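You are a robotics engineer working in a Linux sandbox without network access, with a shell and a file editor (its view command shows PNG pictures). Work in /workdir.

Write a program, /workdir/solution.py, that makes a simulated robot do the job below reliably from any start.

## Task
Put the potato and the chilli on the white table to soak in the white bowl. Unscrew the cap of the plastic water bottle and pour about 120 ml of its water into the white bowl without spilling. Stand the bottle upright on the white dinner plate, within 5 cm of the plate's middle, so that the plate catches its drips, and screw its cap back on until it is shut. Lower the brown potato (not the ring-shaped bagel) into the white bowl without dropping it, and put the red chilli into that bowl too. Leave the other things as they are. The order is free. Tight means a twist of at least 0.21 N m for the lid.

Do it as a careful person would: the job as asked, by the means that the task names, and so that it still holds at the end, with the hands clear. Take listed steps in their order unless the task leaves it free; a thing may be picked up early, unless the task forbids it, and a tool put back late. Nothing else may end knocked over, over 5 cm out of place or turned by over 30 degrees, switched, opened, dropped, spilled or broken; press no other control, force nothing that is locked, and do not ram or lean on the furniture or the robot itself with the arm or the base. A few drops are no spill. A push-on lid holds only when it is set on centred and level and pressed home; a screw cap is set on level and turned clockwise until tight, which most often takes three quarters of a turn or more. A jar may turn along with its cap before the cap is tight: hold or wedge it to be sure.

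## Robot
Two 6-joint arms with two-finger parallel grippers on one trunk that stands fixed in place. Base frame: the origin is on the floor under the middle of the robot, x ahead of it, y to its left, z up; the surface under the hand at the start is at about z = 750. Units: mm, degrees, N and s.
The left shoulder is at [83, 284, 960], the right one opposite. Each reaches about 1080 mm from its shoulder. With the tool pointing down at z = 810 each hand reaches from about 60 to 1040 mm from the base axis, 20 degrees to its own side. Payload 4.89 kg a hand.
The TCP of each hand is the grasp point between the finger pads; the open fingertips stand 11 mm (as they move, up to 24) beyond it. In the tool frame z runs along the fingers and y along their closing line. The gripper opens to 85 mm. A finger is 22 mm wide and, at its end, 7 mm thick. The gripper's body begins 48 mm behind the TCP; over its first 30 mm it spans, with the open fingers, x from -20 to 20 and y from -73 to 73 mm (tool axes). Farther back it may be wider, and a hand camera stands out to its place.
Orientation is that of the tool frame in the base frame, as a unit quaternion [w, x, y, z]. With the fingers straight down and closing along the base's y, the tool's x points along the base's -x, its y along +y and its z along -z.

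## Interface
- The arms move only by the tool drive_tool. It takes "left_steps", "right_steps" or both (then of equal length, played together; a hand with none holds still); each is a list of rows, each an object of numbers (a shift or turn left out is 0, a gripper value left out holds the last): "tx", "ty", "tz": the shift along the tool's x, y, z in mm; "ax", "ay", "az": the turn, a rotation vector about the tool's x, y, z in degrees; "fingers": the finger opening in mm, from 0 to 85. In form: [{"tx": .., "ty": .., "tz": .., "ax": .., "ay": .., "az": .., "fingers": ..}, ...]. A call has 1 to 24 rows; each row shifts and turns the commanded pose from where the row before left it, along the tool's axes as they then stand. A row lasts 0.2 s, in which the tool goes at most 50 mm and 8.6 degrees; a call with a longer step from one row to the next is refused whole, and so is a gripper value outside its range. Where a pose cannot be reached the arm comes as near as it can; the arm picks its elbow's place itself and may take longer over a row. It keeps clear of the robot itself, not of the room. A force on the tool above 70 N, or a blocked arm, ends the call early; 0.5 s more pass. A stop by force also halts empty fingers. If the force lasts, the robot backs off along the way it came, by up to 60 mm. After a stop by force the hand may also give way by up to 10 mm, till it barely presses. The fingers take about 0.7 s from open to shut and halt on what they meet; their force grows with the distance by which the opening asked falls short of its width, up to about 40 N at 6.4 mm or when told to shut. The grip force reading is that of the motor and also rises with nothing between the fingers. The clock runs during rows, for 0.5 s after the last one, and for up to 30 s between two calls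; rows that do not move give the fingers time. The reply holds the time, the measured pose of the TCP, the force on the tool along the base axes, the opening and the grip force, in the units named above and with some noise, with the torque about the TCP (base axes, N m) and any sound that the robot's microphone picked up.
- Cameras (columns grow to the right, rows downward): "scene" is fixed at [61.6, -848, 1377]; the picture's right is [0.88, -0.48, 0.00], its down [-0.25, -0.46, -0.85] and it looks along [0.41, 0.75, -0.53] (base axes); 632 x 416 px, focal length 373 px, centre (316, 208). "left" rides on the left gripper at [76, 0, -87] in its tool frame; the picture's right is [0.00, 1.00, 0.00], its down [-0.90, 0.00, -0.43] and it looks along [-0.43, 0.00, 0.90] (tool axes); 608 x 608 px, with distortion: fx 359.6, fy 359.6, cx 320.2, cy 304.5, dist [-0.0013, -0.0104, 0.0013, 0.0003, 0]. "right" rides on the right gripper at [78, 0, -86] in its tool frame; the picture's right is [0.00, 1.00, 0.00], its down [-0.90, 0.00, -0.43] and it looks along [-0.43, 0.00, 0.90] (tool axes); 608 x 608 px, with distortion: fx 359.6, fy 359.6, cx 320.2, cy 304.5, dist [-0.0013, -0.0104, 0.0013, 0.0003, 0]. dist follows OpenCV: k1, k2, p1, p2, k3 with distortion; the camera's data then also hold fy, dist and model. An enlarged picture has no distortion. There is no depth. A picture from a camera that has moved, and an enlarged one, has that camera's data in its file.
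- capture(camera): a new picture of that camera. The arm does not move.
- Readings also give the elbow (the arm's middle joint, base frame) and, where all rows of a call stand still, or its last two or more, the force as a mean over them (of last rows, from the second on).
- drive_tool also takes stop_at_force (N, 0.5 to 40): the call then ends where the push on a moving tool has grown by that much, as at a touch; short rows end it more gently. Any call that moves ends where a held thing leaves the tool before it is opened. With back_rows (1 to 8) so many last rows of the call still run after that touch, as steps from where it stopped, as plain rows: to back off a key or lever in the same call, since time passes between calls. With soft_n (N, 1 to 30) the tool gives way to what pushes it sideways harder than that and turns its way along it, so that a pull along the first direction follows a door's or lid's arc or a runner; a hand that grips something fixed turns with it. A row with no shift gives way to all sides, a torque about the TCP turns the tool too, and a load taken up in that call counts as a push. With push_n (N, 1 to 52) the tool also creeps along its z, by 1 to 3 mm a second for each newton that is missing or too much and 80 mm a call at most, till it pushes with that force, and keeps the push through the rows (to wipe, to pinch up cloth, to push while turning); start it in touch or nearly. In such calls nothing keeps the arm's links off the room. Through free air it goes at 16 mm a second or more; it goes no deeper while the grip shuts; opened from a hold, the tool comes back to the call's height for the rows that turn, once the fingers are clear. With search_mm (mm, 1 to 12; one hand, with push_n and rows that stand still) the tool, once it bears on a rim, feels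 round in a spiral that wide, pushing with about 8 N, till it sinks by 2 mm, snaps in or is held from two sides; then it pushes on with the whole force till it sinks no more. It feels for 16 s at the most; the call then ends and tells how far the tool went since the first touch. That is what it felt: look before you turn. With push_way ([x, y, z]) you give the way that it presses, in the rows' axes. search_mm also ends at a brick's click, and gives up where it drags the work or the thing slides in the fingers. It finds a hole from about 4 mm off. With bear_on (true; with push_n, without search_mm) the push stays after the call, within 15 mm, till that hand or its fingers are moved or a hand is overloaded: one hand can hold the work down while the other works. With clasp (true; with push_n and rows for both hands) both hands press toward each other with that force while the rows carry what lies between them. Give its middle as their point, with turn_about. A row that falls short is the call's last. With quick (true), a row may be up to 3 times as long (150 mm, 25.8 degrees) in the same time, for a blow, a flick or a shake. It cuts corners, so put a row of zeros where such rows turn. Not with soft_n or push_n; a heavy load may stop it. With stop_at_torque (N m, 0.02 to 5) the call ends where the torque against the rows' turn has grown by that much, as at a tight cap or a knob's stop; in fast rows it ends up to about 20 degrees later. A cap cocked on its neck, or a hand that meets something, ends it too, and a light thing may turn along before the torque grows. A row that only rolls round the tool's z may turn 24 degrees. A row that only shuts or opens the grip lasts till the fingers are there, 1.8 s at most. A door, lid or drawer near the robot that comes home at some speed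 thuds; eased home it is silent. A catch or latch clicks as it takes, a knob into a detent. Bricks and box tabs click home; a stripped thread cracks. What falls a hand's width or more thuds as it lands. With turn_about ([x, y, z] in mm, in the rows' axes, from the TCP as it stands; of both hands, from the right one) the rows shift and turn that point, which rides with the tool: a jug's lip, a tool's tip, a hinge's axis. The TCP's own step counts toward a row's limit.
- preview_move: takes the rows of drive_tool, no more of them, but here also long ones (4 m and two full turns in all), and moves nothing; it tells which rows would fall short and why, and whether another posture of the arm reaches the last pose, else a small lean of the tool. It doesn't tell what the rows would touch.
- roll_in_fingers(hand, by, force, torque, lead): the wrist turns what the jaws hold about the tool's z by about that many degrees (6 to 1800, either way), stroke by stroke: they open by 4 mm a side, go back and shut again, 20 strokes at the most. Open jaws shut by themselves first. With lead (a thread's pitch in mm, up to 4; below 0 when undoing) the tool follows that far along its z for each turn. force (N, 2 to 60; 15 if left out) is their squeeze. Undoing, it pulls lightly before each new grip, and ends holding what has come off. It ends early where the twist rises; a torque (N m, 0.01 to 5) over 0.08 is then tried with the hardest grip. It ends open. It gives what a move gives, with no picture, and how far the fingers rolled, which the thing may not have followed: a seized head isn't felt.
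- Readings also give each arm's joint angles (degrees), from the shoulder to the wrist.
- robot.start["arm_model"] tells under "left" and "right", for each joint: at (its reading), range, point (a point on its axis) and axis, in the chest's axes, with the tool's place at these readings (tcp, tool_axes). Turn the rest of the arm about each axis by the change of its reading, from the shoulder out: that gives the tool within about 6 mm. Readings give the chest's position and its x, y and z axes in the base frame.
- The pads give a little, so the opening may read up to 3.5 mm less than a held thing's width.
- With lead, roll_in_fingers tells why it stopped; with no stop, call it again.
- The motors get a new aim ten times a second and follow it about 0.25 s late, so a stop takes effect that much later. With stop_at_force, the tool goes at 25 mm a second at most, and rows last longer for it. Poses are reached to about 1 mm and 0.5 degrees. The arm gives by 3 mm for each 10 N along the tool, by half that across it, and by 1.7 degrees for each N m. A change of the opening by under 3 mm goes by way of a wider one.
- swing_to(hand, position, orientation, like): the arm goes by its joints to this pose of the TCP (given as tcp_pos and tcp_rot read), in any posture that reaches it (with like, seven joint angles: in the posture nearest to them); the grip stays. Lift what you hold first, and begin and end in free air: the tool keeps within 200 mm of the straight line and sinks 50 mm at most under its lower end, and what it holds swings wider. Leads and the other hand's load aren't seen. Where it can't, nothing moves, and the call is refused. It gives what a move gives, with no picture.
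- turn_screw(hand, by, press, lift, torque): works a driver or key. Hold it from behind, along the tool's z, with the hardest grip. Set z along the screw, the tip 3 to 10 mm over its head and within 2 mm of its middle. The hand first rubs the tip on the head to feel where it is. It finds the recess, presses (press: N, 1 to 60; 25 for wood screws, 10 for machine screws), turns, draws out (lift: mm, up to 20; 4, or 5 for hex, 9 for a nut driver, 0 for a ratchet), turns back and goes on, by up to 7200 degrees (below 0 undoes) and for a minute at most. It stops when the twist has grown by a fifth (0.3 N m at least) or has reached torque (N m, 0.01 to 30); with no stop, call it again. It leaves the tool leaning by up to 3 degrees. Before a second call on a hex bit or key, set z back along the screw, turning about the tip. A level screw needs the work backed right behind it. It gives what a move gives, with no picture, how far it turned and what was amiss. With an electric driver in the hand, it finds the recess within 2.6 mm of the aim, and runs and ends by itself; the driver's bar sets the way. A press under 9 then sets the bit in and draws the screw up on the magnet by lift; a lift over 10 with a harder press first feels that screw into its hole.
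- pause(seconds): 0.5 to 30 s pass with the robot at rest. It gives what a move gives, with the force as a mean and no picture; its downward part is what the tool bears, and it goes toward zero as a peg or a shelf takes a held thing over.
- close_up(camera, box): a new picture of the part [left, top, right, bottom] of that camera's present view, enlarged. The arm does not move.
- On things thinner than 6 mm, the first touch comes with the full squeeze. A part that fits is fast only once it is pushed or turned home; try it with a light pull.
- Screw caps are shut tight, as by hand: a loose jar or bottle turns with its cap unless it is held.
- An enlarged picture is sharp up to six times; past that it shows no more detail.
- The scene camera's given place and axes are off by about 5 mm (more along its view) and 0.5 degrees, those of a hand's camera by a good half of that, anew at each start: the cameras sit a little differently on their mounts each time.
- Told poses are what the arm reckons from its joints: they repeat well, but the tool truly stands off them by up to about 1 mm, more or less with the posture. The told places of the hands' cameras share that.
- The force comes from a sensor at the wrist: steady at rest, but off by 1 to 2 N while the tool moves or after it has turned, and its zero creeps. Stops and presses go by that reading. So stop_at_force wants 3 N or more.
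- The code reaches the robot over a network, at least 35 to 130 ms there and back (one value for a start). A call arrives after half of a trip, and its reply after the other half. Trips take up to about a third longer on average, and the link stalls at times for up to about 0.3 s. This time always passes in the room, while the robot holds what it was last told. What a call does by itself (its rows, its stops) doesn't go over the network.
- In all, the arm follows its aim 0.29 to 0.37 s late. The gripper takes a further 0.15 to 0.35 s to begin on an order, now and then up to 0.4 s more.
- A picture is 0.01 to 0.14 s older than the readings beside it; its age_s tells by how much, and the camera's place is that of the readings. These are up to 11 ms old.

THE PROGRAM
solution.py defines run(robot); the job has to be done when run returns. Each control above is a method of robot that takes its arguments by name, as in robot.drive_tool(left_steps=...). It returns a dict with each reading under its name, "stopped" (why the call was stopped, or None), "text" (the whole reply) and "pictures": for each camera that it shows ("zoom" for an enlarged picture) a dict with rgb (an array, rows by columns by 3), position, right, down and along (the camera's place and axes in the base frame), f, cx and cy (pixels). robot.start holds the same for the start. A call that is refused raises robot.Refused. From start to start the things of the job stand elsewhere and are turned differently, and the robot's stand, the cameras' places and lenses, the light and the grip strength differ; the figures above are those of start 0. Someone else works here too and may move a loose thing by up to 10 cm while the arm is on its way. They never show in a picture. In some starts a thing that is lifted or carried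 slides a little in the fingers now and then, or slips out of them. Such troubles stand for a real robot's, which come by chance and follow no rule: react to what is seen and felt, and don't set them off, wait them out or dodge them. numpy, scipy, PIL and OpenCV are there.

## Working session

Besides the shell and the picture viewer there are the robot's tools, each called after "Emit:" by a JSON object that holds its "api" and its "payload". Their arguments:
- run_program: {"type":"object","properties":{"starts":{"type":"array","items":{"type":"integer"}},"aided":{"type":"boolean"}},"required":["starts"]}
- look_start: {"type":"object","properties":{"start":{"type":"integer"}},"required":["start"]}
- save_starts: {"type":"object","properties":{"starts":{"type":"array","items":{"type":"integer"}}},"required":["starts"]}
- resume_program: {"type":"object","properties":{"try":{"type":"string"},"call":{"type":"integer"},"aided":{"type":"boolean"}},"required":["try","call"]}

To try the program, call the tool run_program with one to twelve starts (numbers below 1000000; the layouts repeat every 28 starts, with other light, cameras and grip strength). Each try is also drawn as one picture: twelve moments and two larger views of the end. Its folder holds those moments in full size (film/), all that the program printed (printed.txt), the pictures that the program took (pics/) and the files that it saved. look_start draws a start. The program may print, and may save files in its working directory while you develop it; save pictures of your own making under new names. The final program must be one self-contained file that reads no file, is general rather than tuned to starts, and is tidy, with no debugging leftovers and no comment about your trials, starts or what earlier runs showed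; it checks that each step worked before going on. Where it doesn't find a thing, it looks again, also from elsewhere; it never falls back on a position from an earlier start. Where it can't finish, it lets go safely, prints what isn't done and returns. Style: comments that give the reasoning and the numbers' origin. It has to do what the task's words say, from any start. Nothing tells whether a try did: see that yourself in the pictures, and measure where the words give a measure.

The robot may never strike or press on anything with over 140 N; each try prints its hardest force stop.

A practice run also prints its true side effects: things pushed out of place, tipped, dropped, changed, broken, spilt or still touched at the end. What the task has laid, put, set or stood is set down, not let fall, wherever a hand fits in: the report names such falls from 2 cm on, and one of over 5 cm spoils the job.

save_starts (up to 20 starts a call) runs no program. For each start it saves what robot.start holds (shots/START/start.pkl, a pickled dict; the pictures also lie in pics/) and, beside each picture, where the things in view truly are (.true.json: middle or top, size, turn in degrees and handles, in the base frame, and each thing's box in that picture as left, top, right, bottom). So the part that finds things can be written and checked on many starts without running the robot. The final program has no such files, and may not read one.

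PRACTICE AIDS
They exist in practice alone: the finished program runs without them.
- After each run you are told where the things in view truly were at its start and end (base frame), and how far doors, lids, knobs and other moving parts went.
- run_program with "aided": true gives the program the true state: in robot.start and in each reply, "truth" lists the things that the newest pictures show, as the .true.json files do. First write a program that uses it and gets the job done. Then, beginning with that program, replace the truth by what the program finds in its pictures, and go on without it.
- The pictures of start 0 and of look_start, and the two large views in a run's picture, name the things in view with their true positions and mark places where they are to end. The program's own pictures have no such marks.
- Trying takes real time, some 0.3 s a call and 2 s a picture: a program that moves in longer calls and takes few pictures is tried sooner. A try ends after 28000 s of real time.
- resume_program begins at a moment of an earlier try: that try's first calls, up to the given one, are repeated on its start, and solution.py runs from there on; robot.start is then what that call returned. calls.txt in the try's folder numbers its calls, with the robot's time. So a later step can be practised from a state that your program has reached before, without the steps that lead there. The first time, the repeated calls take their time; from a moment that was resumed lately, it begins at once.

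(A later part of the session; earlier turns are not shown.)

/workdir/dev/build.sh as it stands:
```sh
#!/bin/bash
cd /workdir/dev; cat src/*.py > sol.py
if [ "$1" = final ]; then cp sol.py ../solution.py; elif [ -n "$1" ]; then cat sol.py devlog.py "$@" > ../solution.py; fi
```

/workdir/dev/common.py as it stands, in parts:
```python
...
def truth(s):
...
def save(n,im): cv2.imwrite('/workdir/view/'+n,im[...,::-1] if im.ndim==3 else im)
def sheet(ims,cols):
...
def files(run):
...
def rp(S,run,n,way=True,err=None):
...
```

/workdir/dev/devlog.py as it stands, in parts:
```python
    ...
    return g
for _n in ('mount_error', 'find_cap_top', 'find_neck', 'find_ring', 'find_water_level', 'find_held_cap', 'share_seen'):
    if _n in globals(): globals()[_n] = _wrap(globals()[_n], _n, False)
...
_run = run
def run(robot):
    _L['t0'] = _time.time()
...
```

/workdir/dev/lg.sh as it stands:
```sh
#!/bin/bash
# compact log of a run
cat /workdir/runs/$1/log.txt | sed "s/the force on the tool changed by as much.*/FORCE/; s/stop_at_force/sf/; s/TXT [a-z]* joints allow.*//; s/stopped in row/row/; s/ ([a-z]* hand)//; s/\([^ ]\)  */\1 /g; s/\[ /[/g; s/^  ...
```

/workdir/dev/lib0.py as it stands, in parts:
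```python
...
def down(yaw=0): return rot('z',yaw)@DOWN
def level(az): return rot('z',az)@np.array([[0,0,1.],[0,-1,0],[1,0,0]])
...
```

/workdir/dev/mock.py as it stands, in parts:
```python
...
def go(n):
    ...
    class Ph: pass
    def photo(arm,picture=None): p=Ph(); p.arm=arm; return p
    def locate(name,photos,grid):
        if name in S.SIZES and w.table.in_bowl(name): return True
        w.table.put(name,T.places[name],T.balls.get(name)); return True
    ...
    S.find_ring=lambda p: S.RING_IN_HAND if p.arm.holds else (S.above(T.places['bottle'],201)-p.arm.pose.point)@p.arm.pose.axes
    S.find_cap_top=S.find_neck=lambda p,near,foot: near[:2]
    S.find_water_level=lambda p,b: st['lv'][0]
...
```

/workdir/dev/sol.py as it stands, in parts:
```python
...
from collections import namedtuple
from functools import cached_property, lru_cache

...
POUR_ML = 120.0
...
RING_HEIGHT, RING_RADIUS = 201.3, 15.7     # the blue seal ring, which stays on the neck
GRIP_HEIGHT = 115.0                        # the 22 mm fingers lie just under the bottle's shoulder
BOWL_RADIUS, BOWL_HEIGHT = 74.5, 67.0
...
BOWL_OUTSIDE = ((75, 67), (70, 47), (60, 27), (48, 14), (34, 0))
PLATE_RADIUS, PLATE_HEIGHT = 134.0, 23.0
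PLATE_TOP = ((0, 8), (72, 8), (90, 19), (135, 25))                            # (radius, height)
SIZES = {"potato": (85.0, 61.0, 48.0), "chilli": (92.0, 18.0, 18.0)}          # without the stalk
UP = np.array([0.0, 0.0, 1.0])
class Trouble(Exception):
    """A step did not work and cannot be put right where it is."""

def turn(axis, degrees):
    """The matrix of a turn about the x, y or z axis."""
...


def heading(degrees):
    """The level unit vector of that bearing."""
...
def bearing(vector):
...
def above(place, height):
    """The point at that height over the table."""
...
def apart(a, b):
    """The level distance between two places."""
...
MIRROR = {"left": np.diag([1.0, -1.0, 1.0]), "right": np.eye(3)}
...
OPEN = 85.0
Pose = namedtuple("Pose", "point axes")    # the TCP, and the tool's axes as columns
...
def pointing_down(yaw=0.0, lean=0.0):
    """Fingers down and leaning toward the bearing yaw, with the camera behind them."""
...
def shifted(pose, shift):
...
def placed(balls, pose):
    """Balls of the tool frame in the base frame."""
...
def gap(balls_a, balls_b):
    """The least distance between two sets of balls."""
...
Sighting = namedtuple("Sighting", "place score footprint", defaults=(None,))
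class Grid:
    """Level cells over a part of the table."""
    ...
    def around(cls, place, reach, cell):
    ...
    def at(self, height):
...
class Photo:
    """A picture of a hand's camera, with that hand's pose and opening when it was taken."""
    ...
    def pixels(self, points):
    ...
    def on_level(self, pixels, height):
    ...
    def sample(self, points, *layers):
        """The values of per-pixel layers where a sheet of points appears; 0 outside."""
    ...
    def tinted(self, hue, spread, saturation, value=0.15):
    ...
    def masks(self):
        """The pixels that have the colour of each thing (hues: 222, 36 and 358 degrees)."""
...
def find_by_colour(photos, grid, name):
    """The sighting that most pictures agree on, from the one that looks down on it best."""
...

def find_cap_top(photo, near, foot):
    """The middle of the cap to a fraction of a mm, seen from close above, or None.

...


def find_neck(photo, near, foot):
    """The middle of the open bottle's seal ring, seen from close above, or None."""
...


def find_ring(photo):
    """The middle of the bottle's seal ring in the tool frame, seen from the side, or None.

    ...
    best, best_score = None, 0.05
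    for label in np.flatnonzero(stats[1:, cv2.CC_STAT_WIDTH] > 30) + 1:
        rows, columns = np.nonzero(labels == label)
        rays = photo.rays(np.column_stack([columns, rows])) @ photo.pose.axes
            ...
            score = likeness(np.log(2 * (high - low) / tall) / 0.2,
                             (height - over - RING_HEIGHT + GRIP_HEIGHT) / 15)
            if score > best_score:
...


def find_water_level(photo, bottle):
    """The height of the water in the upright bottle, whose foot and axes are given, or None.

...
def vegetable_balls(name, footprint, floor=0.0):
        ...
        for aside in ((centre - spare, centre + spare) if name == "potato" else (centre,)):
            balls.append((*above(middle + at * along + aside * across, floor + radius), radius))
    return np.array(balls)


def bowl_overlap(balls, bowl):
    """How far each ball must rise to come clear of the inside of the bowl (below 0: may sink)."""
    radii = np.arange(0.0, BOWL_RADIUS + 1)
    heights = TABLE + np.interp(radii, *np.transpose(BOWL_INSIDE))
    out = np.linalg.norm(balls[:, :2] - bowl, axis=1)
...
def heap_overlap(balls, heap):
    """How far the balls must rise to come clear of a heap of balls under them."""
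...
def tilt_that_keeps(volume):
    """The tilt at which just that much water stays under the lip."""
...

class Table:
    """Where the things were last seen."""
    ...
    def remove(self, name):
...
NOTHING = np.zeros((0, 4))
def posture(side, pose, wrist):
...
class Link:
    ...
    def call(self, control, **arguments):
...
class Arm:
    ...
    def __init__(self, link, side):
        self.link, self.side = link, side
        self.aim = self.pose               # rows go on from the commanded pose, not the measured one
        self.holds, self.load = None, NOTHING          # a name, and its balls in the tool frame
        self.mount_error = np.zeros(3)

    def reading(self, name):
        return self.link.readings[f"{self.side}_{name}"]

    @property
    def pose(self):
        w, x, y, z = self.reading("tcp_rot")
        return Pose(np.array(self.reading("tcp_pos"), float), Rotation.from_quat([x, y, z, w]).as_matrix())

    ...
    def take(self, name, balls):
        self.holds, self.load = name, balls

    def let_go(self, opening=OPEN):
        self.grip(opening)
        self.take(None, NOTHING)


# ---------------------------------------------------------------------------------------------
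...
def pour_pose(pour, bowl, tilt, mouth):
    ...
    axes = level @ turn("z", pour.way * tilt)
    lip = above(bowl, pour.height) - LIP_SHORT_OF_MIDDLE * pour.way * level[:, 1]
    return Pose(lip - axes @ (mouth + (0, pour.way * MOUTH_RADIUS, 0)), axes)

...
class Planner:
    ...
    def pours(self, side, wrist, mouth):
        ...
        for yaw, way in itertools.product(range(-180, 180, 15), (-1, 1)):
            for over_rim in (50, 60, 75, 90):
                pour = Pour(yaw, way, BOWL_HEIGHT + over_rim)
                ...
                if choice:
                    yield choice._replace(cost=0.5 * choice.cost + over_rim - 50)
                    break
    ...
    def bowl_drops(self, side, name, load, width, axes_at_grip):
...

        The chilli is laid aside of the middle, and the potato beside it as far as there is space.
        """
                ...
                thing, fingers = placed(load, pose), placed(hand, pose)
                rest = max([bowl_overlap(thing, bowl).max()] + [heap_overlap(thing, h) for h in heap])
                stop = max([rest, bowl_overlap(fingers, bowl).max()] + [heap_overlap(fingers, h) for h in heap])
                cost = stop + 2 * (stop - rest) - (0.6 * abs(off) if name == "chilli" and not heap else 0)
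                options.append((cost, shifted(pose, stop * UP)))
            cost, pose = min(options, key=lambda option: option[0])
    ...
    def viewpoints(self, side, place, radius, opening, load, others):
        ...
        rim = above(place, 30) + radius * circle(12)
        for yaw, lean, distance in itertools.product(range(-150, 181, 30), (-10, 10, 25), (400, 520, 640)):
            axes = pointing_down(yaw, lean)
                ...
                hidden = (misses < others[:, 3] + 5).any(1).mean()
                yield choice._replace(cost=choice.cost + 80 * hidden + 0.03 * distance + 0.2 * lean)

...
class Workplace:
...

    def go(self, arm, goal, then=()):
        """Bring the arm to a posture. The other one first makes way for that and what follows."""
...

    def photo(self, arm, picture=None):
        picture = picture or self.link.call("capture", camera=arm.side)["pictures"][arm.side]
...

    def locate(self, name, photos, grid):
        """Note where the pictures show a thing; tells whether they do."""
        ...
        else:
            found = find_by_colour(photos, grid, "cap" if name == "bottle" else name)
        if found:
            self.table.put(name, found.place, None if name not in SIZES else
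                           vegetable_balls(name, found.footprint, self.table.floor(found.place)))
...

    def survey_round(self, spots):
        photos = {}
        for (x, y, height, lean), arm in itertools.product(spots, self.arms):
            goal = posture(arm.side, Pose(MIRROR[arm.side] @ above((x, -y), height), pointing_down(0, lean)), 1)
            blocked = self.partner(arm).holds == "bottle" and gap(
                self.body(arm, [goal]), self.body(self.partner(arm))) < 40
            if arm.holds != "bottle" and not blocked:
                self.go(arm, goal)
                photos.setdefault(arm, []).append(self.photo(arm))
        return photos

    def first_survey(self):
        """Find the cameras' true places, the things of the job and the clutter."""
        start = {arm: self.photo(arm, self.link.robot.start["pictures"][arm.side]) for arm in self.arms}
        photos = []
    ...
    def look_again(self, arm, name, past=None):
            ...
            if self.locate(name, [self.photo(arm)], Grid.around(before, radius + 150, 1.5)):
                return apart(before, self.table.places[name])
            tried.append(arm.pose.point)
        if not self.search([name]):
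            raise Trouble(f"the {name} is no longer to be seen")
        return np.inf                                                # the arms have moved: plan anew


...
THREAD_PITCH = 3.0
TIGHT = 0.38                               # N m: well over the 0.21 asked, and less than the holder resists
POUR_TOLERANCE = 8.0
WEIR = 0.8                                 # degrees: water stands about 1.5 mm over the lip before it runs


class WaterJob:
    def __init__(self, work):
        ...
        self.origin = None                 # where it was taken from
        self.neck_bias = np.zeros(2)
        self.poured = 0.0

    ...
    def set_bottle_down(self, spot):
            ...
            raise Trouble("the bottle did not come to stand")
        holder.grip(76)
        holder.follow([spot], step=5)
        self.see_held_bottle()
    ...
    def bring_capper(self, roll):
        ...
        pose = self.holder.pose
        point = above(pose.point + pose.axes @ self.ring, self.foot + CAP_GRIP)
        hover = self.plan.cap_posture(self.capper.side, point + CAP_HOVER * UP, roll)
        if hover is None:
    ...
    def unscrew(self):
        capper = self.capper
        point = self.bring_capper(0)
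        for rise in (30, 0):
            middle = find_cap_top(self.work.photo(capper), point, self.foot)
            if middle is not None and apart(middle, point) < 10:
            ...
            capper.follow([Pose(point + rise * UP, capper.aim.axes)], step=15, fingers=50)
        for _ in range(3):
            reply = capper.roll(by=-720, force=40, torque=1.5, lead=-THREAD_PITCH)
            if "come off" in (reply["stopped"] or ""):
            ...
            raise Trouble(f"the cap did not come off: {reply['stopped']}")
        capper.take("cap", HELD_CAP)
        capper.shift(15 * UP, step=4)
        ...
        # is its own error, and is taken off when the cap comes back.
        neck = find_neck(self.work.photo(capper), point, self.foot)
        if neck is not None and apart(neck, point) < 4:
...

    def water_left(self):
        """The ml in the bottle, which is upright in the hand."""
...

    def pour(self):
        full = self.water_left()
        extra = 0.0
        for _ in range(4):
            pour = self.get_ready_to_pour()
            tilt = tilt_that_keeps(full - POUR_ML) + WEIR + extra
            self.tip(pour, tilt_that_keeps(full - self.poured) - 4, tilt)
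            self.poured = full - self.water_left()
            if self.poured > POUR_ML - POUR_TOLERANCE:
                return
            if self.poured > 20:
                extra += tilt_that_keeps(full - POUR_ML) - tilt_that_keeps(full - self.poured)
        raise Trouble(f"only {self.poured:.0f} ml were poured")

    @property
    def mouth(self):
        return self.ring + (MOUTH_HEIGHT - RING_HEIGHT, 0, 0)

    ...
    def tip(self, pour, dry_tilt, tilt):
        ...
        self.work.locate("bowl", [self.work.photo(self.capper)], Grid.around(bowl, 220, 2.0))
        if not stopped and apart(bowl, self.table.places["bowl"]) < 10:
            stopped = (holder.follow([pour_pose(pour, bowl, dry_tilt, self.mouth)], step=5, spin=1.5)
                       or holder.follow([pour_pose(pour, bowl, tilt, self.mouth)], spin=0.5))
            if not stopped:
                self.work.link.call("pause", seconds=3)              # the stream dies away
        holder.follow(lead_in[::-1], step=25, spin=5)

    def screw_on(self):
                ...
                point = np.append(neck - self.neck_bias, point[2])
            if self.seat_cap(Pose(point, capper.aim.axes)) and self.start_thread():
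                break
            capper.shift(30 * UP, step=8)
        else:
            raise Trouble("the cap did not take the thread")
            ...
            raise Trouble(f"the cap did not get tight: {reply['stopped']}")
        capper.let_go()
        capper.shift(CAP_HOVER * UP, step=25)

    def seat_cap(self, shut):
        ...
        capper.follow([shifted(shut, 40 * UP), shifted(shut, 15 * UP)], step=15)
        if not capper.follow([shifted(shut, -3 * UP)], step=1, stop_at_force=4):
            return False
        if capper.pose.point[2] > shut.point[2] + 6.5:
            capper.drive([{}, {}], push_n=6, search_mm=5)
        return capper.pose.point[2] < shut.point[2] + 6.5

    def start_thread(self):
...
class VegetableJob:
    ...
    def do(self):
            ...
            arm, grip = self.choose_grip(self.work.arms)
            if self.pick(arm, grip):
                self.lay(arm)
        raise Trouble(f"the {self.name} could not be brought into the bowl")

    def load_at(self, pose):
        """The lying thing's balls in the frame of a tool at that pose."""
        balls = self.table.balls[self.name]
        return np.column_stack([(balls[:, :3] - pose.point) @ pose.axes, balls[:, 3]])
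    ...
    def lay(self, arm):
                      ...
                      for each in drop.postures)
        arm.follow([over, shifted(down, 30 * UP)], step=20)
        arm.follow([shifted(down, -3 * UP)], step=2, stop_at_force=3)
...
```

```bash
cd /workdir/dev; python - <<'E'
p='src/3_vision.py'; s=open(p).read()
a=s.index("def find_neck"); b=s.index("def find_ring")
s=s[:a]+s[b:]
s=s.replace('''def find_cap_top(''','''def find_in_bowl(photos, bowl, name):
    """What shows of the potato or the chilli within the bowl's rim, or None."""
    grid = Grid.around(bowl, BOWL_RADIUS, 1.0)
    points = grid.at(WATER_LINE)
    best = np.zeros((0, 2))
    for photo in photos:
        at_rim = photo.on_level(photo.pixels(points), BOWL_HEIGHT)[..., :2]
        inside = np.max([np.linalg.norm(each - bowl, axis=2) for each in (grid.places, at_rim)], 0) < 68
        footprint = grid.places[inside & (photo.sample(points, photo.masks[name] & photo.clear)[0] > 0.5)]
        best = max(best, footprint, key=len)
    share = len(best) / (0.75 * SIZES[name][0] * SIZES[name][1])     # the other thing may hide much of it
    return Sighting(best.mean(0), share, best) if share > 0.15 else None


def find_cap_top(''')
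s=s.replace('''def find_water_level(''','''def find_cap_gap(photo, ring):
    """How many mm of bare neck show between the seal ring and the cap."""
    heights = np.arange(0, 9, 0.1)
    points = ring + np.stack(np.meshgrid(heights, np.arange(-5.0, 5.1), -RING_RADIUS), -1)[:, :, 0]
    blue, = photo.sample(photo.pose.point + points @ photo.pose.axes.T, photo.tinted(222, 16, 0.22, 0.05))
    return float(9 * (1 - blue.mean()))


def find_water_level(''')
open(p,'w').write(s)

p='src/1_head.py'; s=open(p).read()
s=s.replace('''PLATE_RADIUS, PLATE_HEIGHT''','''WATER_LINE = 35.0                          # about where things lie or float in the filled bowl
PLATE_RADIUS, PLATE_HEIGHT''',1)
s=s.replace('''def turn(axis''','''class Slipped(Trouble):
    """A held thing has left the fingers."""


def turn(axis''')
open(p,'w').write(s)

p='src/4_table.py'; s=open(p).read()
s=s.replace('''            balls.append((*above(middle + at * along + aside * across, floor + radius), radius))
    return np.array(balls)
''','''            balls.append((*above(middle + at * along + aside * across, floor + radius), radius))
    balls = np.array(balls)
    if name == "chilli":                   # the thin stalk goes on from the thick end, nearer the middle
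        end, inner = balls[[-1, -3], :3] if lengthwise.max() < -lengthwise.min() else balls[[0, 2], :3]
        way = heading(bearing(end - inner))
        balls = np.vstack([balls] + [(*end + out * way, 3) for out in (16, 24, 32)])
    return balls
''')
s=s.replace('''class Table:''','''def tilt_that_pours(volume, amount, rate, hold):
    """The tilt that pours that amount, if reached at rate (degrees/s) and held for hold seconds.

    The lip is a weir: the flow goes with the 1.5th power of the tilt beyond the one that keeps
    the water, and is 3.1 ml/s at one degree (2 mm of head) for a mouth of this size.
    """
    volumes = np.linspace(volume - 2 * amount - 20, volume, 8)
    keeping = [tilt_that_keeps(each) for each in volumes]
    tilts = keeping[-1] + np.arange(0, 25, 0.25)
    ends, left = (tilts - tilts[0]) / rate + hold, np.full(len(tilts), volume)
    for time in np.arange(0, ends[-1], 0.05):
        over = np.minimum(tilts[0] + rate * time, tilts) - np.interp(left, volumes, keeping)
        left -= 0.05 * 3.1 * np.maximum(over, 0) ** 1.5 * (time < ends)
    return float(np.interp(amount, volume - left, tilts))


class Table:''')
open(p,'w').write(s)

p='src/5_arm.py'; s=open(p).read()
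s=s.replace('''        self.aim = self.pose
        return reply["stopped"]

    def roll''','''        self.aim = self.pose
        self.check_hold()
        return reply["stopped"]

    def check_hold(self):
        if self.holds and self.width < 0.5 * self.held_width:
            name = self.holds
            self.take(None, NOTHING)
            raise Slipped(f"the {name} slipped out of the {self.side} hand")

    def roll''')
s=s.replace('''        self.holds, self.load = name, balls
''','''        """Note what the hand holds: a name, and its balls in the tool frame."""
        self.holds, self.load, self.held_width = name, balls, self.width
''').replace('''        self.holds, self.load = None, NOTHING          # a name, and its balls in the tool frame
''','''        self.holds, self.load, self.held_width = None, NOTHING, OPEN
''').replace('''        self.grip(opening)
        self.take(None, NOTHING)
''','''        self.take(None, NOTHING)
        self.grip(opening)
''')
open(p,'w').write(s)

p='src/6_plan.py'; s=open(p).read()
s=s.replace('''    lip = above(bowl, pour.height) - LIP_SHORT_OF_MIDDLE * pour.way * level[:, 1]
''','''    short = LIP_SHORT_OF_MIDDLE + np.clip(80 - tilt, 0, 20)          # keeps the lower knuckle off the rim
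    lip = above(bowl, pour.height) - short * pour.way * level[:, 1]
''')
s=s.replace("for over_rim in (50, 60, 75, 90):","for over_rim in (45, 60, 75, 90):").replace("over_rim - 50)","over_rim - 45)")
a=s.index("                rest = max([bowl_overlap"); b=s.index("                options.append")
s=s[:a]+'''                rest = bowl_overlap(thing, bowl).max()
                stop = max(rest, bowl_overlap(fingers, bowl).max())
                crowding = sum(max(heap_overlap(part, each) - stop, 0) for each in heap for part in (thing, fingers))
                cost = stop + 2 * (stop - rest) + 0.5 * crowding - (0.4 * abs(off) if name == "chilli" else 0)
'''+s[b:]
s=s.replace("The chilli is laid aside of the middle, and the potato beside it as far as there is space.","The chilli is laid aside of the middle; it floats, and gives way to the potato.")
s=s.replace("(-10, 10, 25), (400, 520, 640)","(-10, 10, 25, 40), (400, 520, 640)")
s=s.replace('''                yield choice._replace(cost=choice.cost + 80 * hidden + 0.03 * distance + 0.2 * lean)''','''                if hidden < 0.7:
                    yield choice._replace(cost=choice.cost + 80 * hidden + 0.03 * distance + 0.2 * lean)''')
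open(p,'w').write(s)

p='src/7_work.py'; s=open(p).read()
s=s.replace('''    def go(self, arm, goal, then=()):''','''    def go(self, arm, goal, then=()):''')
a=s.index("    def photo(self"); b=s.index("    def locate")
s=s[:a]+'''    def photo(self, arm, picture=None, past_partner=True):
        """A picture from that hand. With past_partner, what the other arm may hide is left out."""
        picture = picture or self.link.call("capture", camera=arm.side)["pictures"][arm.side]
        in_the_way = list(self.body(self.partner(arm))) if past_partner else []
        if arm.holds != "bottle":
            in_the_way += list(placed(arm.load, arm.pose))
        return Photo(picture, arm.pose, arm.width, arm.mount_error, in_the_way)

'''+s[b:]
s=s.replace('''        else:
            found = find_by_colour(photos, grid, "cap" if name == "bottle" else name)
''','''        elif name == "bottle":
            found = find_by_colour(photos, grid, "cap")
        else:
            found = ("bowl" in places and find_in_bowl(photos, places["bowl"], name)
                     or find_by_colour(photos, grid, name))
''')
a=s.index("    def survey_round"); b=s.index("    def first_survey")
s=s[:a]+'''    def survey_round(self, spots):
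        """Pictures by each arm from these spots. An arm that is busy with a load stays where it is."""
        photos = {arm: [] for arm in self.arms if arm.holds in (None, "cap")}
        for (x, y, height, lean), arm in itertools.product(spots, photos):
            goal = posture(arm.side, Pose(MIRROR[arm.side] @ above((x, -y), height), pointing_down(0, lean)), 1)
            others = self.body(self.partner(arm))
            if len(photos) == 2:
                self.go(arm, goal)
            elif gap(self.body(arm, [goal]), others) < 40 or not self.go_to_any(arm, [Choice(0, [goal])]):
                continue
            photos[arm].append(self.photo(arm))
        return photos

'''+s[b:]
s=s.replace('''        return np.inf                                                # the arms have moved: plan anew
''','''        return apart(before, self.table.places[name])
''')
open(p,'w').write(s)

p='src/8_water.py'; s=open(p).read()
s=s.replace('''WEIR = 0.8                                 # degrees: water stands about 1.5 mm over the lip before it runs
''','''POUR_RATE, POUR_HOLD = 2.5, 3.0            # degrees/s and s: the stream stays under 25 ml/s
''').replace("TIGHT = 0.38 ","TIGHT = 0.40 ")
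s=s.replace("        self.neck_bias = np.zeros(2)\n","        self.over_ring = np.zeros(3)       # from the ring, as the holder sees it, to the capper's TCP\n        self.shut_gap = None\n")
s=s.replace('''        holder.grip(76)
''','''        holder.let_go(76)
''')
s=s.replace("self.foot + CAP_GRIP)\n","self.foot + CAP_GRIP) + self.over_ring\n")
s=s.replace("find_cap_top(self.work.photo(capper), point","find_cap_top(self.work.photo(capper, past_partner=False), point")
s=s.replace('''        capper = self.capper
        point = self.bring_capper(0)
''','''        capper = self.capper
        self.shut_gap = find_cap_gap(self.see_held_bottle(), self.ring)
        told = point = self.bring_capper(0)
''')
a=s.index('        capper.take("cap", HELD_CAP)'); b=s.index("    def water_left")
s=s[:a]+'''        # The two arms disagree by a mm or two. Here the cap is right over the neck: note by how much.
        self.over_ring = (capper.pose.point - told) * (1, 1, 0)
        capper.take("cap", HELD_CAP)
        capper.follow([shifted(capper.aim, 15 * UP)], step=4)
        capper.follow([shifted(capper.aim, 50 * UP)], step=20)
        if find_cap_gap(self.see_held_bottle(), self.ring) < self.shut_gap + 2:
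            raise Trouble("the cap is still on the bottle")

'''+s[b:]
a=s.index("    def pour(self)"); b=s.index("    @property\n    def mouth")
s=s[:a]+'''    def pour(self):
        """Pour, measure and top up. What a pour fell short by tells how far the tilt is off."""
        full = left = self.water_left()
        extra = 0.0
        for _ in range(4):
            # A call holds still for 0.5 s after its last row, and the arm is 0.3 s late.
            needed = partial(tilt_that_pours, left, rate=POUR_RATE, hold=POUR_HOLD + 0.8)
            tilt = needed(POUR_ML - self.poured) + extra
            if self.tip(self.get_ready_to_pour(), tilt_that_keeps(left) - 4, tilt):
                before, left = left, self.water_left()
                self.poured = full - left
                if self.poured > POUR_ML - POUR_TOLERANCE:
                    return
                extra = min(tilt - needed(max(before - left, 1)), extra + 3)
        raise Trouble(f"only {self.poured:.0f} ml were poured")

'''+s[b:]
s=s.replace('''        if not stopped and apart(bowl, self.table.places["bowl"]) < 10:
''','''        ready = not stopped and apart(bowl, self.table.places["bowl"]) < 10
        if ready:
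''').replace("spin=0.5))","spin=0.2 * POUR_RATE))").replace('''seconds=3)              # the stream dies away
        holder.follow(lead_in[::-1], step=25, spin=5)
''','''seconds=POUR_HOLD)
        holder.follow(lead_in[::-1], step=25, spin=5)
        return ready
''')
a=s.index("            neck = find_neck"); b=s.index("                break\n            capper.shift(30")
s=s[:a]+'''            self.seat_cap(Pose(point, capper.aim.axes))
            if self.start_thread():
'''+s[b:]
s=s.replace('''        for _ in range(3):
            reply = capper.roll(by=540''','''        capper.take(None, NOTHING)
        for _ in range(3):
            reply = capper.roll(by=540''')
s=s.replace('''        capper.let_go()
        capper.shift(CAP_HOVER * UP, step=25)
''','''        capper.shift(CAP_HOVER * UP, step=25, fingers=OPEN)
        if find_cap_gap(self.see_held_bottle(), self.ring) > self.shut_gap + 1.2:
            print("the cap is tight, but not down on the neck")
''')
s=s.replace('''        if not capper.follow([shifted(shut, -3 * UP)], step=1, stop_at_force=4):
            return False
''','''        capper.follow([shifted(shut, -3 * UP)], step=1, stop_at_force=4)
''').replace('''        return capper.pose.point[2] < shut.point[2] + 6.5
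''','')
open(p,'w').write(s)
p='src/1_head.py'; s=open(p).read(); s=s.replace("cached_property, lru_cache","cached_property, lru_cache, partial"); open(p,'w').write(s)

p='src/9_veg.py'; s=open(p).read()
s=s.replace('''            if self.pick(arm, grip):
                self.lay(arm)
''','''            try:
                if self.pick(arm, grip):
                    self.lay(arm)
            except Slipped:
                arm.grip(OPEN)
                self.table.remove(self.name)
''')
a=s.index("        arm.follow([over, shifted(down, 30"); b=s.index("def run(")
s=s[:a]+'''        arm.follow([over, shifted(down, 35 * UP)], step=20)
        for force in (3, 6):                                         # a light touch high up may be the chilli
            if arm.pose.point[2] > down.point[2] + 8:
                arm.follow([shifted(down, -3 * UP)], step=2.5, stop_at_force=force)
        arm.let_go(arm.width + 10)
        arm.shift(40 * UP, step=10)
        arm.follow([shifted(over, 30 * UP)], step=25)
        arm.grip(OPEN)
        self.work.locate(self.name, [self.work.photo(arm)], Grid.around(down.point, 190, 1.0))


'''+s[b:]
open(p,'w').write(s)
E
sed -i "s/'find_neck'/'find_cap_gap', 'find_in_bowl'/" devlog.py
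cat > vegonly.py <<'E'
WaterJob.do = lambda self: None
E
./build.sh vegonly.py; sed -i 's/S.find_cap_top=S.find_neck=/S.find_cap_gap=lambda p,r: 7 if any(a.holds=="cap" for a in w.arms) else 1.5; S.find_cap_top=/; s/def photo(arm,picture=None)/def photo(arm,**k)/; s/if name in S.SIZES and w.table.in_bowl(name): return True/if name in S.SIZES and name not in w.table.places: w.table.put(name,T.places["bowl"],T.balls[name]+[*(T.places["bowl"]-T.places[name]),20,0]); return True/' mock.py; python mock.py "[9,14]"; python - <<'E'
from common import *
import sol as S
print(S.tilt_that_pours(365.7,97,2.5,3.8),S.tilt_that_pours(365.7,120,2.5,3.8),S.tilt_that_pours(269.5,35.5,2.5,3.8))
for s in (14,0,3,9):
    run=f'007_start{s}'; print([round(S.find_cap_gap(p,S.find_ring(p)),1) for p in [rp(S,run,n) for n in before(run,'find_ring')[2:]]])
    n=max(files(run)[0]); W={14:(738,5),0:(453,35),3:(403,54),9:(810,20)}[s]
    print([(lambda r: r and (r.place,r.score))(S.find_in_bowl([rp(S,run,n)],np.array(W),k)) for k in S.SIZES])
E
```

```text
 9 left t=168 cpu 9 | t=195 cpu 11 | t=219 cpu 12 swings 2 gap 48 
14 left t=151 cpu 8 | t=179 cpu 11 | t=203 cpu 12 swings 2 gap 48 
85.76109272634434 86.90720447870414 86.72398875839289
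[1.8, 1.8, 1.8, 1.8, 7.0, 6.9, 6.8, 7.0, 6.9, 6.8, 7.0, 7.0, 7.0, 7.0]
[(array([748.1,  -3. ]), 1.0926390228222436), (array([689.9,  -8.8]), 0.8534621578099839)]
[1.5, 1.5, 1.4, 1.4, 7.0, 7.1, 6.9, 7.1, 7.1, 6.9, 7.1, 7.1, 7.0, 7.0, 1.5, 1.5, 1.5]
[(array([447.1,  29.5]), 1.090581806493089), (array([485.2,  25.5]), 1.0177133655394526)]
[3.7, 3.6, 1.5, 1.5, 6.9, 7.0, 7.0, 7.0, 7.0, 7.0, 7.0, 7.0, 6.9, 7.0]
[(array([395.6,  69. ]), 1.0898103503696561), (array([424.2,  35.7]), 0.9847020933977456)]
[1.6, 1.6, 1.6, 1.6, 7.0, 7.0, 6.9, 7.1, 7.1, 7.0, 7.1, 7.0, 7.0, 7.0]
[None, None]
```

Emit:
{"api": "run_program", "payload": {"starts": [1,2,4,5,6,7,8,10], "aided": true}}

```text
start 1: the program ran to its end; ended at 91 s after 44 calls; force stops 0; side effects: none; picture: runs/008_start1/film.png
truly, at the start (base frame, mm): still water bottle middle [238.0, 243.0, 856.0], turned -106.0 degrees; cereal bowl middle [281.0, -67.0, 784.0], turned -141.0 degrees; dinner plate middle [339.0, -336.0, 762.0], turned 176.0 degrees; potato middle [699.0, 202.0, 774.0], turned -143.0 degrees; chilli middle [862.0, 26.0, 759.0], turned 174.0 degrees; lid middle [238.0, 243.0, 960.0], turned -107.0 degrees; banana middle [695.0, -108.0, 766.0]
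truly, at the end (base frame, mm): still water bottle middle [238.0, 243.0, 856.0], turned -106.0 degrees; cereal bowl middle [282.0, -67.0, 784.0], turned -141.0 degrees; dinner plate middle [339.0, -336.0, 762.0], turned 176.0 degrees; potato middle [271.0, -81.0, 791.0], turned 162.0 degrees; chilli middle [297.0, -58.0, 779.0], turned 117.0 degrees; lid middle [238.0, 243.0, 960.0], turned -107.0 degrees
truly, parts that move: clamp release lever turns from 0 (shut) to 20 (open) degrees: -0 at the start, -0 to -0 on the way, -0 at the end
calls 44 wall 210

start 2: the program ran to its end; ended at 88 s after 43 calls; force stops 0; side effects: none; picture: runs/008_start2/film.png
truly, at the start (base frame, mm): still water bottle middle [798.0, 138.0, 856.0], turned 46.0 degrees; cereal bowl middle [599.0, 111.0, 784.0], turned -58.0 degrees; dinner plate middle [638.0, -271.0, 762.0], turned -74.0 degrees; potato middle [949.0, 385.0, 774.0], turned -172.0 degrees; chilli middle [735.0, 263.0, 759.0], turned 165.0 degrees; lid middle [798.0, 138.0, 960.0], turned 46.0 degrees; wide usb plug middle [746.0, 438.0, 753.0], turned -140.0 degrees
truly, at the end (base frame, mm): still water bottle middle [798.0, 138.0, 856.0], turned 46.0 degrees; cereal bowl middle [599.0, 111.0, 784.0], turned -58.0 degrees; dinner plate middle [638.0, -271.0, 762.0], turned -74.0 degrees; potato middle [596.0, 98.0, 794.0], turned 120.0 degrees; chilli middle [607.0, 122.0, 778.0], turned 149.0 degrees; lid middle [798.0, 138.0, 960.0], turned 46.0 degrees; raisin bagel middle [910.0, 193.0, 769.0]; wide usb plug middle [746.0, 438.0, 753.0], turned -140.0 degrees; banana middle [945.0, -8.0, 766.0]
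calls 43 wall 194

start 4: the program ran to its end; ended at 101 s after 44 calls; force stops 0; side effects: none; picture: runs/008_start4/film.png
truly, at the start (base frame, mm): still water bottle middle [550.0, 79.0, 856.0], turned -89.0 degrees; cereal bowl middle [711.0, -59.0, 784.0], turned -113.0 degrees; dinner plate middle [603.0, -368.0, 762.0], turned 19.0 degrees; potato middle [605.0, 237.0, 774.0], turned -13.0 degrees; chilli middle [947.0, 12.0, 759.0], turned -2.0 degrees; lid middle [550.0, 79.0, 960.0], turned -89.0 degrees
truly, at the end (base frame, mm): still water bottle middle [550.0, 79.0, 856.0], turned -89.0 degrees; cereal bowl middle [711.0, -59.0, 784.0], turned -113.0 degrees; dinner plate middle [603.0, -368.0, 762.0], turned 19.0 degrees; potato middle [699.0, -48.0, 799.0], turned -39.0 degrees; chilli middle [710.0, -60.0, 776.0], turned 19.0 degrees; lid middle [550.0, 79.0, 960.0], turned -89.0 degrees; raisin bagel middle [960.0, 93.0, 769.0]; banana middle [995.0, -108.0, 766.0]; takeout bowl middle [1069.0, -242.0, 785.0], turned 0.0 degrees
calls 44 wall 234

start 5: the program ran to its end; ended at 82 s after 43 calls; force stops 0; side effects: none; picture: runs/008_start5/film.png
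truly, at the start (base frame, mm): still water bottle middle [282.0, 244.0, 856.0], turned -135.0 degrees; cereal bowl middle [481.0, 98.0, 784.0], turned 83.0 degrees; dinner plate middle [376.0, -226.0, 762.0], turned 79.0 degrees; potato middle [634.0, 261.0, 774.0], turned 101.0 degrees; chilli middle [874.0, 164.0, 759.0], turned -57.0 degrees; lid middle [282.0, 244.0, 960.0], turned -135.0 degrees; wide usb plug middle [546.0, 388.0, 753.0], turned -140.0 degrees; cross screwdriver middle [610.0, 560.0, 765.0], turned 8.0 degrees
truly, at the end (base frame, mm): still water bottle middle [282.0, 244.0, 856.0], turned -135.0 degrees; cereal bowl middle [481.0, 97.0, 784.0], turned 83.0 degrees; dinner plate middle [376.0, -226.0, 762.0], turned 79.0 degrees; potato middle [465.0, 87.0, 789.0], turned 119.0 degrees; chilli middle [487.0, 104.0, 777.0], turned -37.0 degrees; lid middle [282.0, 244.0, 960.0], turned -135.0 degrees; raisin bagel middle [710.0, 143.0, 769.0]; banana middle [745.0, -58.0, 766.0]; wide usb plug middle [546.0, 388.0, 753.0], turned -140.0 degrees; takeout bowl middle [819.0, -192.0, 785.0], turned 0.0 degrees
truly, parts that move: clamp release lever turns from 0 (shut) to 20 (open) degrees: -0 at the start, -0 to -0 on the way, -0 at the end
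calls 43 wall 186

start 6: the program ran to its end; ended at 85 s after 43 calls; force stops 0; side effects: none; picture: runs/008_start6/film.png
truly, at the start (base frame, mm): still water bottle middle [482.0, 413.0, 856.0], turned -44.0 degrees; cereal bowl middle [492.0, 256.0, 784.0], turned 68.0 degrees; dinner plate middle [555.0, -259.0, 762.0], turned 135.0 degrees; potato middle [848.0, 337.0, 774.0], turned -40.0 degrees; chilli middle [1013.0, 185.0, 759.0], turned 22.0 degrees; lid middle [482.0, 413.0, 960.0], turned -44.0 degrees; wide usb plug middle [696.0, 438.0, 753.0], turned -140.0 degrees; cross screwdriver middle [760.0, 610.0, 765.0], turned 8.0 degrees
truly, at the end (base frame, mm): still water bottle middle [482.0, 413.0, 856.0], turned -44.0 degrees; cereal bowl middle [492.0, 256.0, 784.0], turned 68.0 degrees; dinner plate middle [555.0, -259.0, 762.0], turned 135.0 degrees; potato middle [497.0, 237.0, 802.0], turned -80.0 degrees; chilli middle [492.0, 248.0, 777.0], turned 62.0 degrees; wide usb plug middle [696.0, 438.0, 753.0], turned -140.0 degrees; raisin bagel middle [860.0, 193.0, 769.0]; banana middle [895.0, -8.0, 766.0]
truly, parts that move: clamp jaw slides from -27 (shut) to 30 (open) mm: -0.8 at the start, -0.8 to -0.8 on the way, -0.8 at the end; clamp release lever turns from 0 (shut) to 20 (open) degrees: -0 at the start, -0 to -0 on the way, -0 at the end; laptop power button slides from 0 (shut) to 2 (open) mm: -0 at the start, -0 to -0 on the way, -0 at the end
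calls 43 wall 197

start 7: the program ran to its end; ended at 89 s after 44 calls; force stops 0; side effects: none; picture: runs/008_start7/film.png
truly, at the start (base frame, mm): still water bottle middle [642.0, 369.0, 856.0], turned 126.0 degrees; cereal bowl middle [691.0, -30.0, 784.0], turned 0.0 degrees; dinner plate middle [721.0, -279.0, 762.0], turned 10.0 degrees; potato middle [832.0, 241.0, 774.0], turned -110.0 degrees; chilli middle [891.0, -10.0, 759.0], turned -163.0 degrees; lid middle [642.0, 369.0, 960.0], turned 126.0 degrees; wide usb plug middle [796.0, 338.0, 753.0], turned -140.0 degrees; cross screwdriver middle [860.0, 510.0, 765.0], turned 8.0 degrees
truly, at the end (base frame, mm): still water bottle middle [642.0, 369.0, 856.0], turned 126.0 degrees; cereal bowl middle [691.0, -30.0, 784.0], turned -1.0 degrees; dinner plate middle [721.0, -279.0, 762.0], turned 10.0 degrees; potato middle [698.0, -45.0, 787.0], turned -165.0 degrees; chilli middle [691.0, -14.0, 779.0], turned 179.0 degrees; banana middle [995.0, -108.0, 766.0]; raisin bagel middle [960.0, 93.0, 769.0]; takeout bowl middle [1069.0, -242.0, 785.0], turned 0.0 degrees; lid middle [642.0, 369.0, 960.0], turned 126.0 degrees; wide usb plug middle [796.0, 338.0, 753.0], turned -140.0 degrees
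calls 44 wall 196

start 8: the program ran to its end; ended at 96 s after 44 calls; force stops 0; side effects: none; picture: runs/008_start8/film.png
truly, at the start (base frame, mm): still water bottle middle [329.0, 15.0, 856.0], turned 122.0 degrees; cereal bowl middle [594.0, 126.0, 784.0], turned -71.0 degrees; dinner plate middle [608.0, -351.0, 762.0], turned 180.0 degrees; potato middle [464.0, 292.0, 774.0], turned 35.0 degrees; chilli middle [946.0, -55.0, 759.0], turned 92.0 degrees; lid middle [329.0, 15.0, 960.0], turned 122.0 degrees; banana middle [795.0, -108.0, 766.0]; wide usb plug middle [596.0, 338.0, 753.0], turned -140.0 degrees
truly, at the end (base frame, mm): still water bottle middle [329.0, 15.0, 856.0], turned 122.0 degrees; cereal bowl middle [594.0, 127.0, 784.0], turned -71.0 degrees; dinner plate middle [608.0, -351.0, 762.0], turned 180.0 degrees; potato middle [588.0, 117.0, 794.0], turned 9.0 degrees; chilli middle [609.0, 134.0, 779.0], turned 111.0 degrees; raisin bagel middle [760.0, 93.0, 769.0]; lid middle [329.0, 15.0, 960.0], turned 122.0 degrees; wide usb plug middle [596.0, 338.0, 753.0], turned -140.0 degrees; banana middle [795.0, -108.0, 766.0]; cross screwdriver middle [660.0, 510.0, 765.0], turned 8.0 degrees; takeout bowl middle [869.0, -242.0, 785.0], turned 0.0 degrees
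truly, parts that move: clamp jaw slides from -27 (shut) to 30 (open) mm: -0.8 at the start, -0.8 to -0.8 on the way, -0.8 at the end; clamp release lever turns from 0 (shut) to 20 (open) degrees: -0 at the start, -0 to -0 on the way, -0 at the end
calls 44 wall 222

start 10: the program ran to its end; ended at 91 s after 45 calls; force stops 0; side effects: none; picture: runs/008_start10/film.png
truly, at the start (base frame, mm): still water bottle middle [501.0, 154.0, 856.0], turned -129.0 degrees; cereal bowl middle [754.0, 16.0, 784.0], turned 168.0 degrees; dinner plate middle [754.0, -248.0, 762.0], turned -171.0 degrees; potato middle [1002.0, 249.0, 774.0], turned -106.0 degrees; chilli middle [680.0, 155.0, 759.0], turned 160.0 degrees; lid middle [501.0, 154.0, 960.0], turned -129.0 degrees; wide usb plug middle [746.0, 388.0, 753.0], turned -140.0 degrees
truly, at the end (base frame, mm): still water bottle middle [501.0, 154.0, 856.0], turned -129.0 degrees; cereal bowl middle [756.0, 16.0, 784.0], turned 167.0 degrees; dinner plate middle [754.0, -248.0, 762.0], turned -171.0 degrees; potato middle [758.0, 0.0, 795.0], turned -153.0 degrees; chilli middle [759.0, 21.0, 776.0], turned 162.0 degrees; raisin bagel middle [910.0, 143.0, 769.0]; banana middle [945.0, -58.0, 766.0]; lid middle [501.0, 154.0, 960.0], turned -129.0 degrees; takeout bowl middle [1019.0, -192.0, 785.0], turned 0.0 degrees; wide usb plug middle [746.0, 388.0, 753.0], turned -140.0 degrees
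calls 45 wall 202
```

```bash
cd /workdir/dev; python - <<'E'
p='src/3_vision.py'; s=open(p).read()
s=s.replace('''    for label in np.flatnonzero(stats[1:, cv2.CC_STAT_WIDTH] > 30) + 1:
''','''    whole = stats[1:, cv2.CC_STAT_TOP] > 0
    for label in np.flatnonzero(whole & (stats[1:, cv2.CC_STAT_WIDTH] > 30)) + 1:
''')
s=s.replace('''                             (height - over - RING_HEIGHT + GRIP_HEIGHT) / 15)''','''                             (height - over - RING_HEIGHT + GRIP_HEIGHT) / 15, over / 6)''')
open(p,'w').write(s)
E
./build.sh; python - <<'E'
from common import *
import sol as S
for s in (14,0,3,9):
    run=f'007_start{s}'; P=[rp(S,run,n) for n in before(run,'find_ring')]; B=S.above(truth(s)['lid']['centre'],201.3)
    print([S.find_ring(p)-(B-p.pose.point)@p.pose.axes for p in P[:3]],[round(S.find_cap_gap(p,S.find_ring(p)),1) for p in P[2:8]])
E
python sh.py 300 4 "008_start*:last@150,120,490,460"; ./lg.sh 008_start6 | tail -22; for s in 1 2 4 5 6 7 8 10; do ./lg.sh 008_start$s | grep "> pick\|STOP" | cut -c1-70 | tr '\n' ';' | sed 's/F\[[^;]*//g; s/drive//g'; echo; done
```

```text
[array([-1.3,  0.9,  8.7]), array([-1.2,  0.9,  4.5]), array([-1.4,  1.1,  2.5])] [1.8, 1.8, 1.8, 1.8, 7.0, 6.9]
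[array([-2.3, -1.6,  0.9]), array([-2.6, -1.1, -1.8]), array([-2.6, -1.1, -1.1])] [1.5, 1.5, 1.4, 1.4, 7.0, 7.1]
8
#29 drive l9 t62 w144 p[846.3 339.2 778. ] F[-0.7 -0.3 -0.1] g84.6/0.0 {'sf': 6}
#30 drive l2 t64 w148 p[846.3 339.3 778. ] F[-0.5 -0.1 -0.5] g60.1/39.8 
#31 drive l4 t65 w151 p[846. 339.1 797.2] F[-0.6 0.1 -2.2] g60.1/39.7 
#32 drive l6 t67 w156 p[846.6 338.5 907.8] F[-0.3 0.2 -2. ] g60.1/40.0 
= pick True
> lay left
#33 drive l13 t71 w164 p[492.4 245.3 921. ] F[-1.2 -0.2 -1.3] g60.1/39.8 
> look_again right bowl
#34 drive r4 t72 w168 p[588.2 88.3 1019.7] F[2. -2.3 -3.1] g85.0/0.1 
#35 captu r t72 w170 [potato 492 243 917 0 y-79]
= locate bowl [490.2 254.4]
= look_again 2.0
#36 drive l6 t74 w173 p[491. 244.9 825.8] F[-0.5 -0.2 -2.1] g60.1/39.3 
#37 drive l17 t77 w179 p[491.7 244.6 811.1] F[-1.2 -1.3 0.3] g60.1/39.4 {'sf': 3} STOP row 9: FORCE
#38 drive l11 t78 w183 p[490.9 244.9 810. ] F[-0.2 -0.5 -0.9] g60.1/39.6 {'sf': 6} STOP row 4: FORCE
#39 drive l2 t80 w186 p[491. 244.9 810.1] F[0. 0.6 -0.4] g70.6/0.1 
#40 drive l6 t82 w189 p[491. 244.7 850.1] F[0.3 0.7 -0.8] g70.6/0.0 
#41 drive l6 t83 w192 p[491.1 245.3 951.2] F[0.1 0.1 -0.3] g70.6/0.0 
#42 drive l2 t85 w195 p[491.1 245.2 951.1] F[0.2 0.7 -0.7] g85.0/0.0 
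#43 captu l t85 w197 [potato 497 237 802 23 y-80] [chilli 492 248 777 89 y62]
= find_in_bowl potato [496.2 244.3] 1.32
= locate potato [496.2 244.3]
> pick right Choice(6 [858.1 37.7 777.4] z[17 1 -98] y93 40);#20  r17 t44 w108 p[307.8 -58.2 802.5] ;> pick left Choice(0 [692.7 203.9 778.1] z[0 0 -100] y-51 85.0);#38  l17 t83 w189 p[267.7 -67.8 813.5] ;#39  l12 t84 w193 p[267.4 -68. 812.6] ;
> pick left Choice(0 [743.2 272.9 776.5] z[0 0 -100] y90 40);#20  l17 t44 w100 p[617.8 127. 799.8] ;> pick left Choice(6 [946.6 385.9 778.1] z[17 3 -98] y101 85.0);#37  l17 t79 w175 p[594.7 113.1 817.6] ;#38  l14 t80 w180 p[594.8 113. 817.1] ;
> pick left Choice(58 [933.3 -0.8 777.2] z[49 11 -87] y103 40);> pick right Choice(0 [604.1 234.6 778.1] z[0 0 -100] y-101 85.0);#38  r17 t93 w217 p[710. -59.4 814.9] ;#39  r13 t94 w220 p[709.1 -59.5 814.2] ;
> pick left Choice(6 [861.8 165.4 777.4] z[12 -13 -98] y43 40);#20  l17 t44 w107 p[456.4 77.8 807.4] ;> pick left Choice(0 [635. 259.3 778.1] z[0 0 -100] y15 85.0);#37  l17 t74 w169 p[482.1 82.5 815.8] ;#38  l13 t75 w173 p[482.1 82.5 815.4] ;
> pick left Choice(24 [998.7 164. 777.2] z[46 18 -87] y112 40);> pick left Choice(0 [850.8 334.9 778.1] z[0 0 -100] y-121 85.0);#37  l17 t77 w179 p[491.7 244.6 811.1] ;#38  l11 t78 w183 p[490.9 244.9 810. ] ;
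> pick right Choice(6 [888.2 -4.5 777.4] z[15 8 -98] y118 40);#20  r17 t43 w99 p[697.2 -6.3 803.2] ;> pick left Choice(0 [833.4 241.6 778.1] z[0 0 -100] y-17 85.0);#38  l17 t80 w176 p[691.7 -32.4 814.9] ;#39  l13 t82 w179 p[691.6 -32.9 814.4] ;
> pick right Choice(24 [950.3 -63.8 779.2] z[33 8 -94] y13 40);#20  r17 t47 w113 p[621.2 128.8 803.1] ;> pick left Choice(2 [464.3 292.7 778.1] z[0 0 -100] y-53 85.0);#38  l17 t87 w201 p[585.8 126.4 814.6] ;#39  l12 t88 w205 p[585.8 126.4 814.2] ;
> pick right Choice(0 [692. 159. 776.5] z[0 0 -100] y86 40);#21  r17 t44 w102 p[767.7 30.1 802. ] ;> pick left Choice(24 [1002.7 247.7 781.8] z[32 -11 -94] y-18 85.0);#39  l17 t82 w181 p[759.2 8. 810.5] ;#40  l10 t84 w185 p[759.1 7.9 810. ] ;Traceback (most recent call last):
  File "<stdin>", line 5, in <module>
TypeError: unsupported operand type(s) for -: 'NoneType' and 'float'
```

View /workdir/view/s.png

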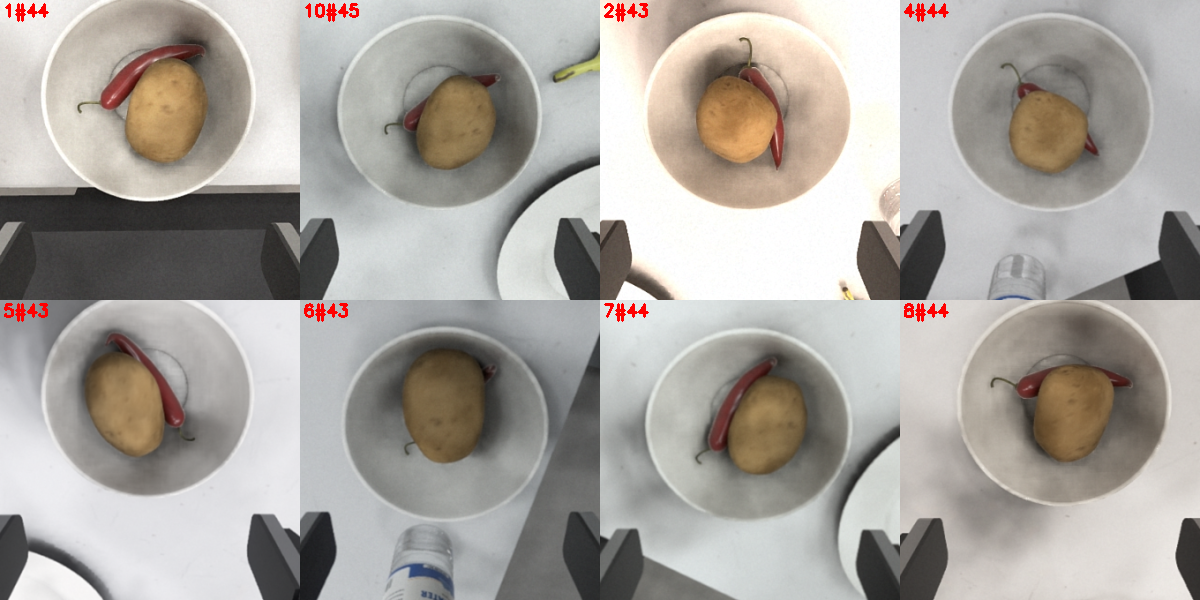

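```bash
cd /workdir/dev; python - <<'E'
from common import *
import sol as S
ims=[]
for s in (3,9,14):
    run=f'007_start{s}'; P=[rp(S,run,n) for n in before(run,'find_ring')]
    for p in P[:3]:
        m=p.tinted(222,16,0.22); print(s,S.find_ring(p))
        ims+=[cv2.resize(np.hstack([p.rgb[:190,220:410],np.dstack([m[:190,220:410]*255]*3).astype(np.uint8)]),None,fx=1.2,fy=1.2)]
save('s.png',sheet(ims,3))
E
```

```text
3 [85.9 -1.6 88. ]
3 [86.1  0.3 45.9]
3 None
9 [84.1 -6.9 92.7]
9 [84.4  0.6 42.7]
9 [84.2  0.2 -1.2]
14 [84.8  1.5 95.1]
14 [85.2  0.7 40.8]
14 [84.9  0.4 -1. ]
```

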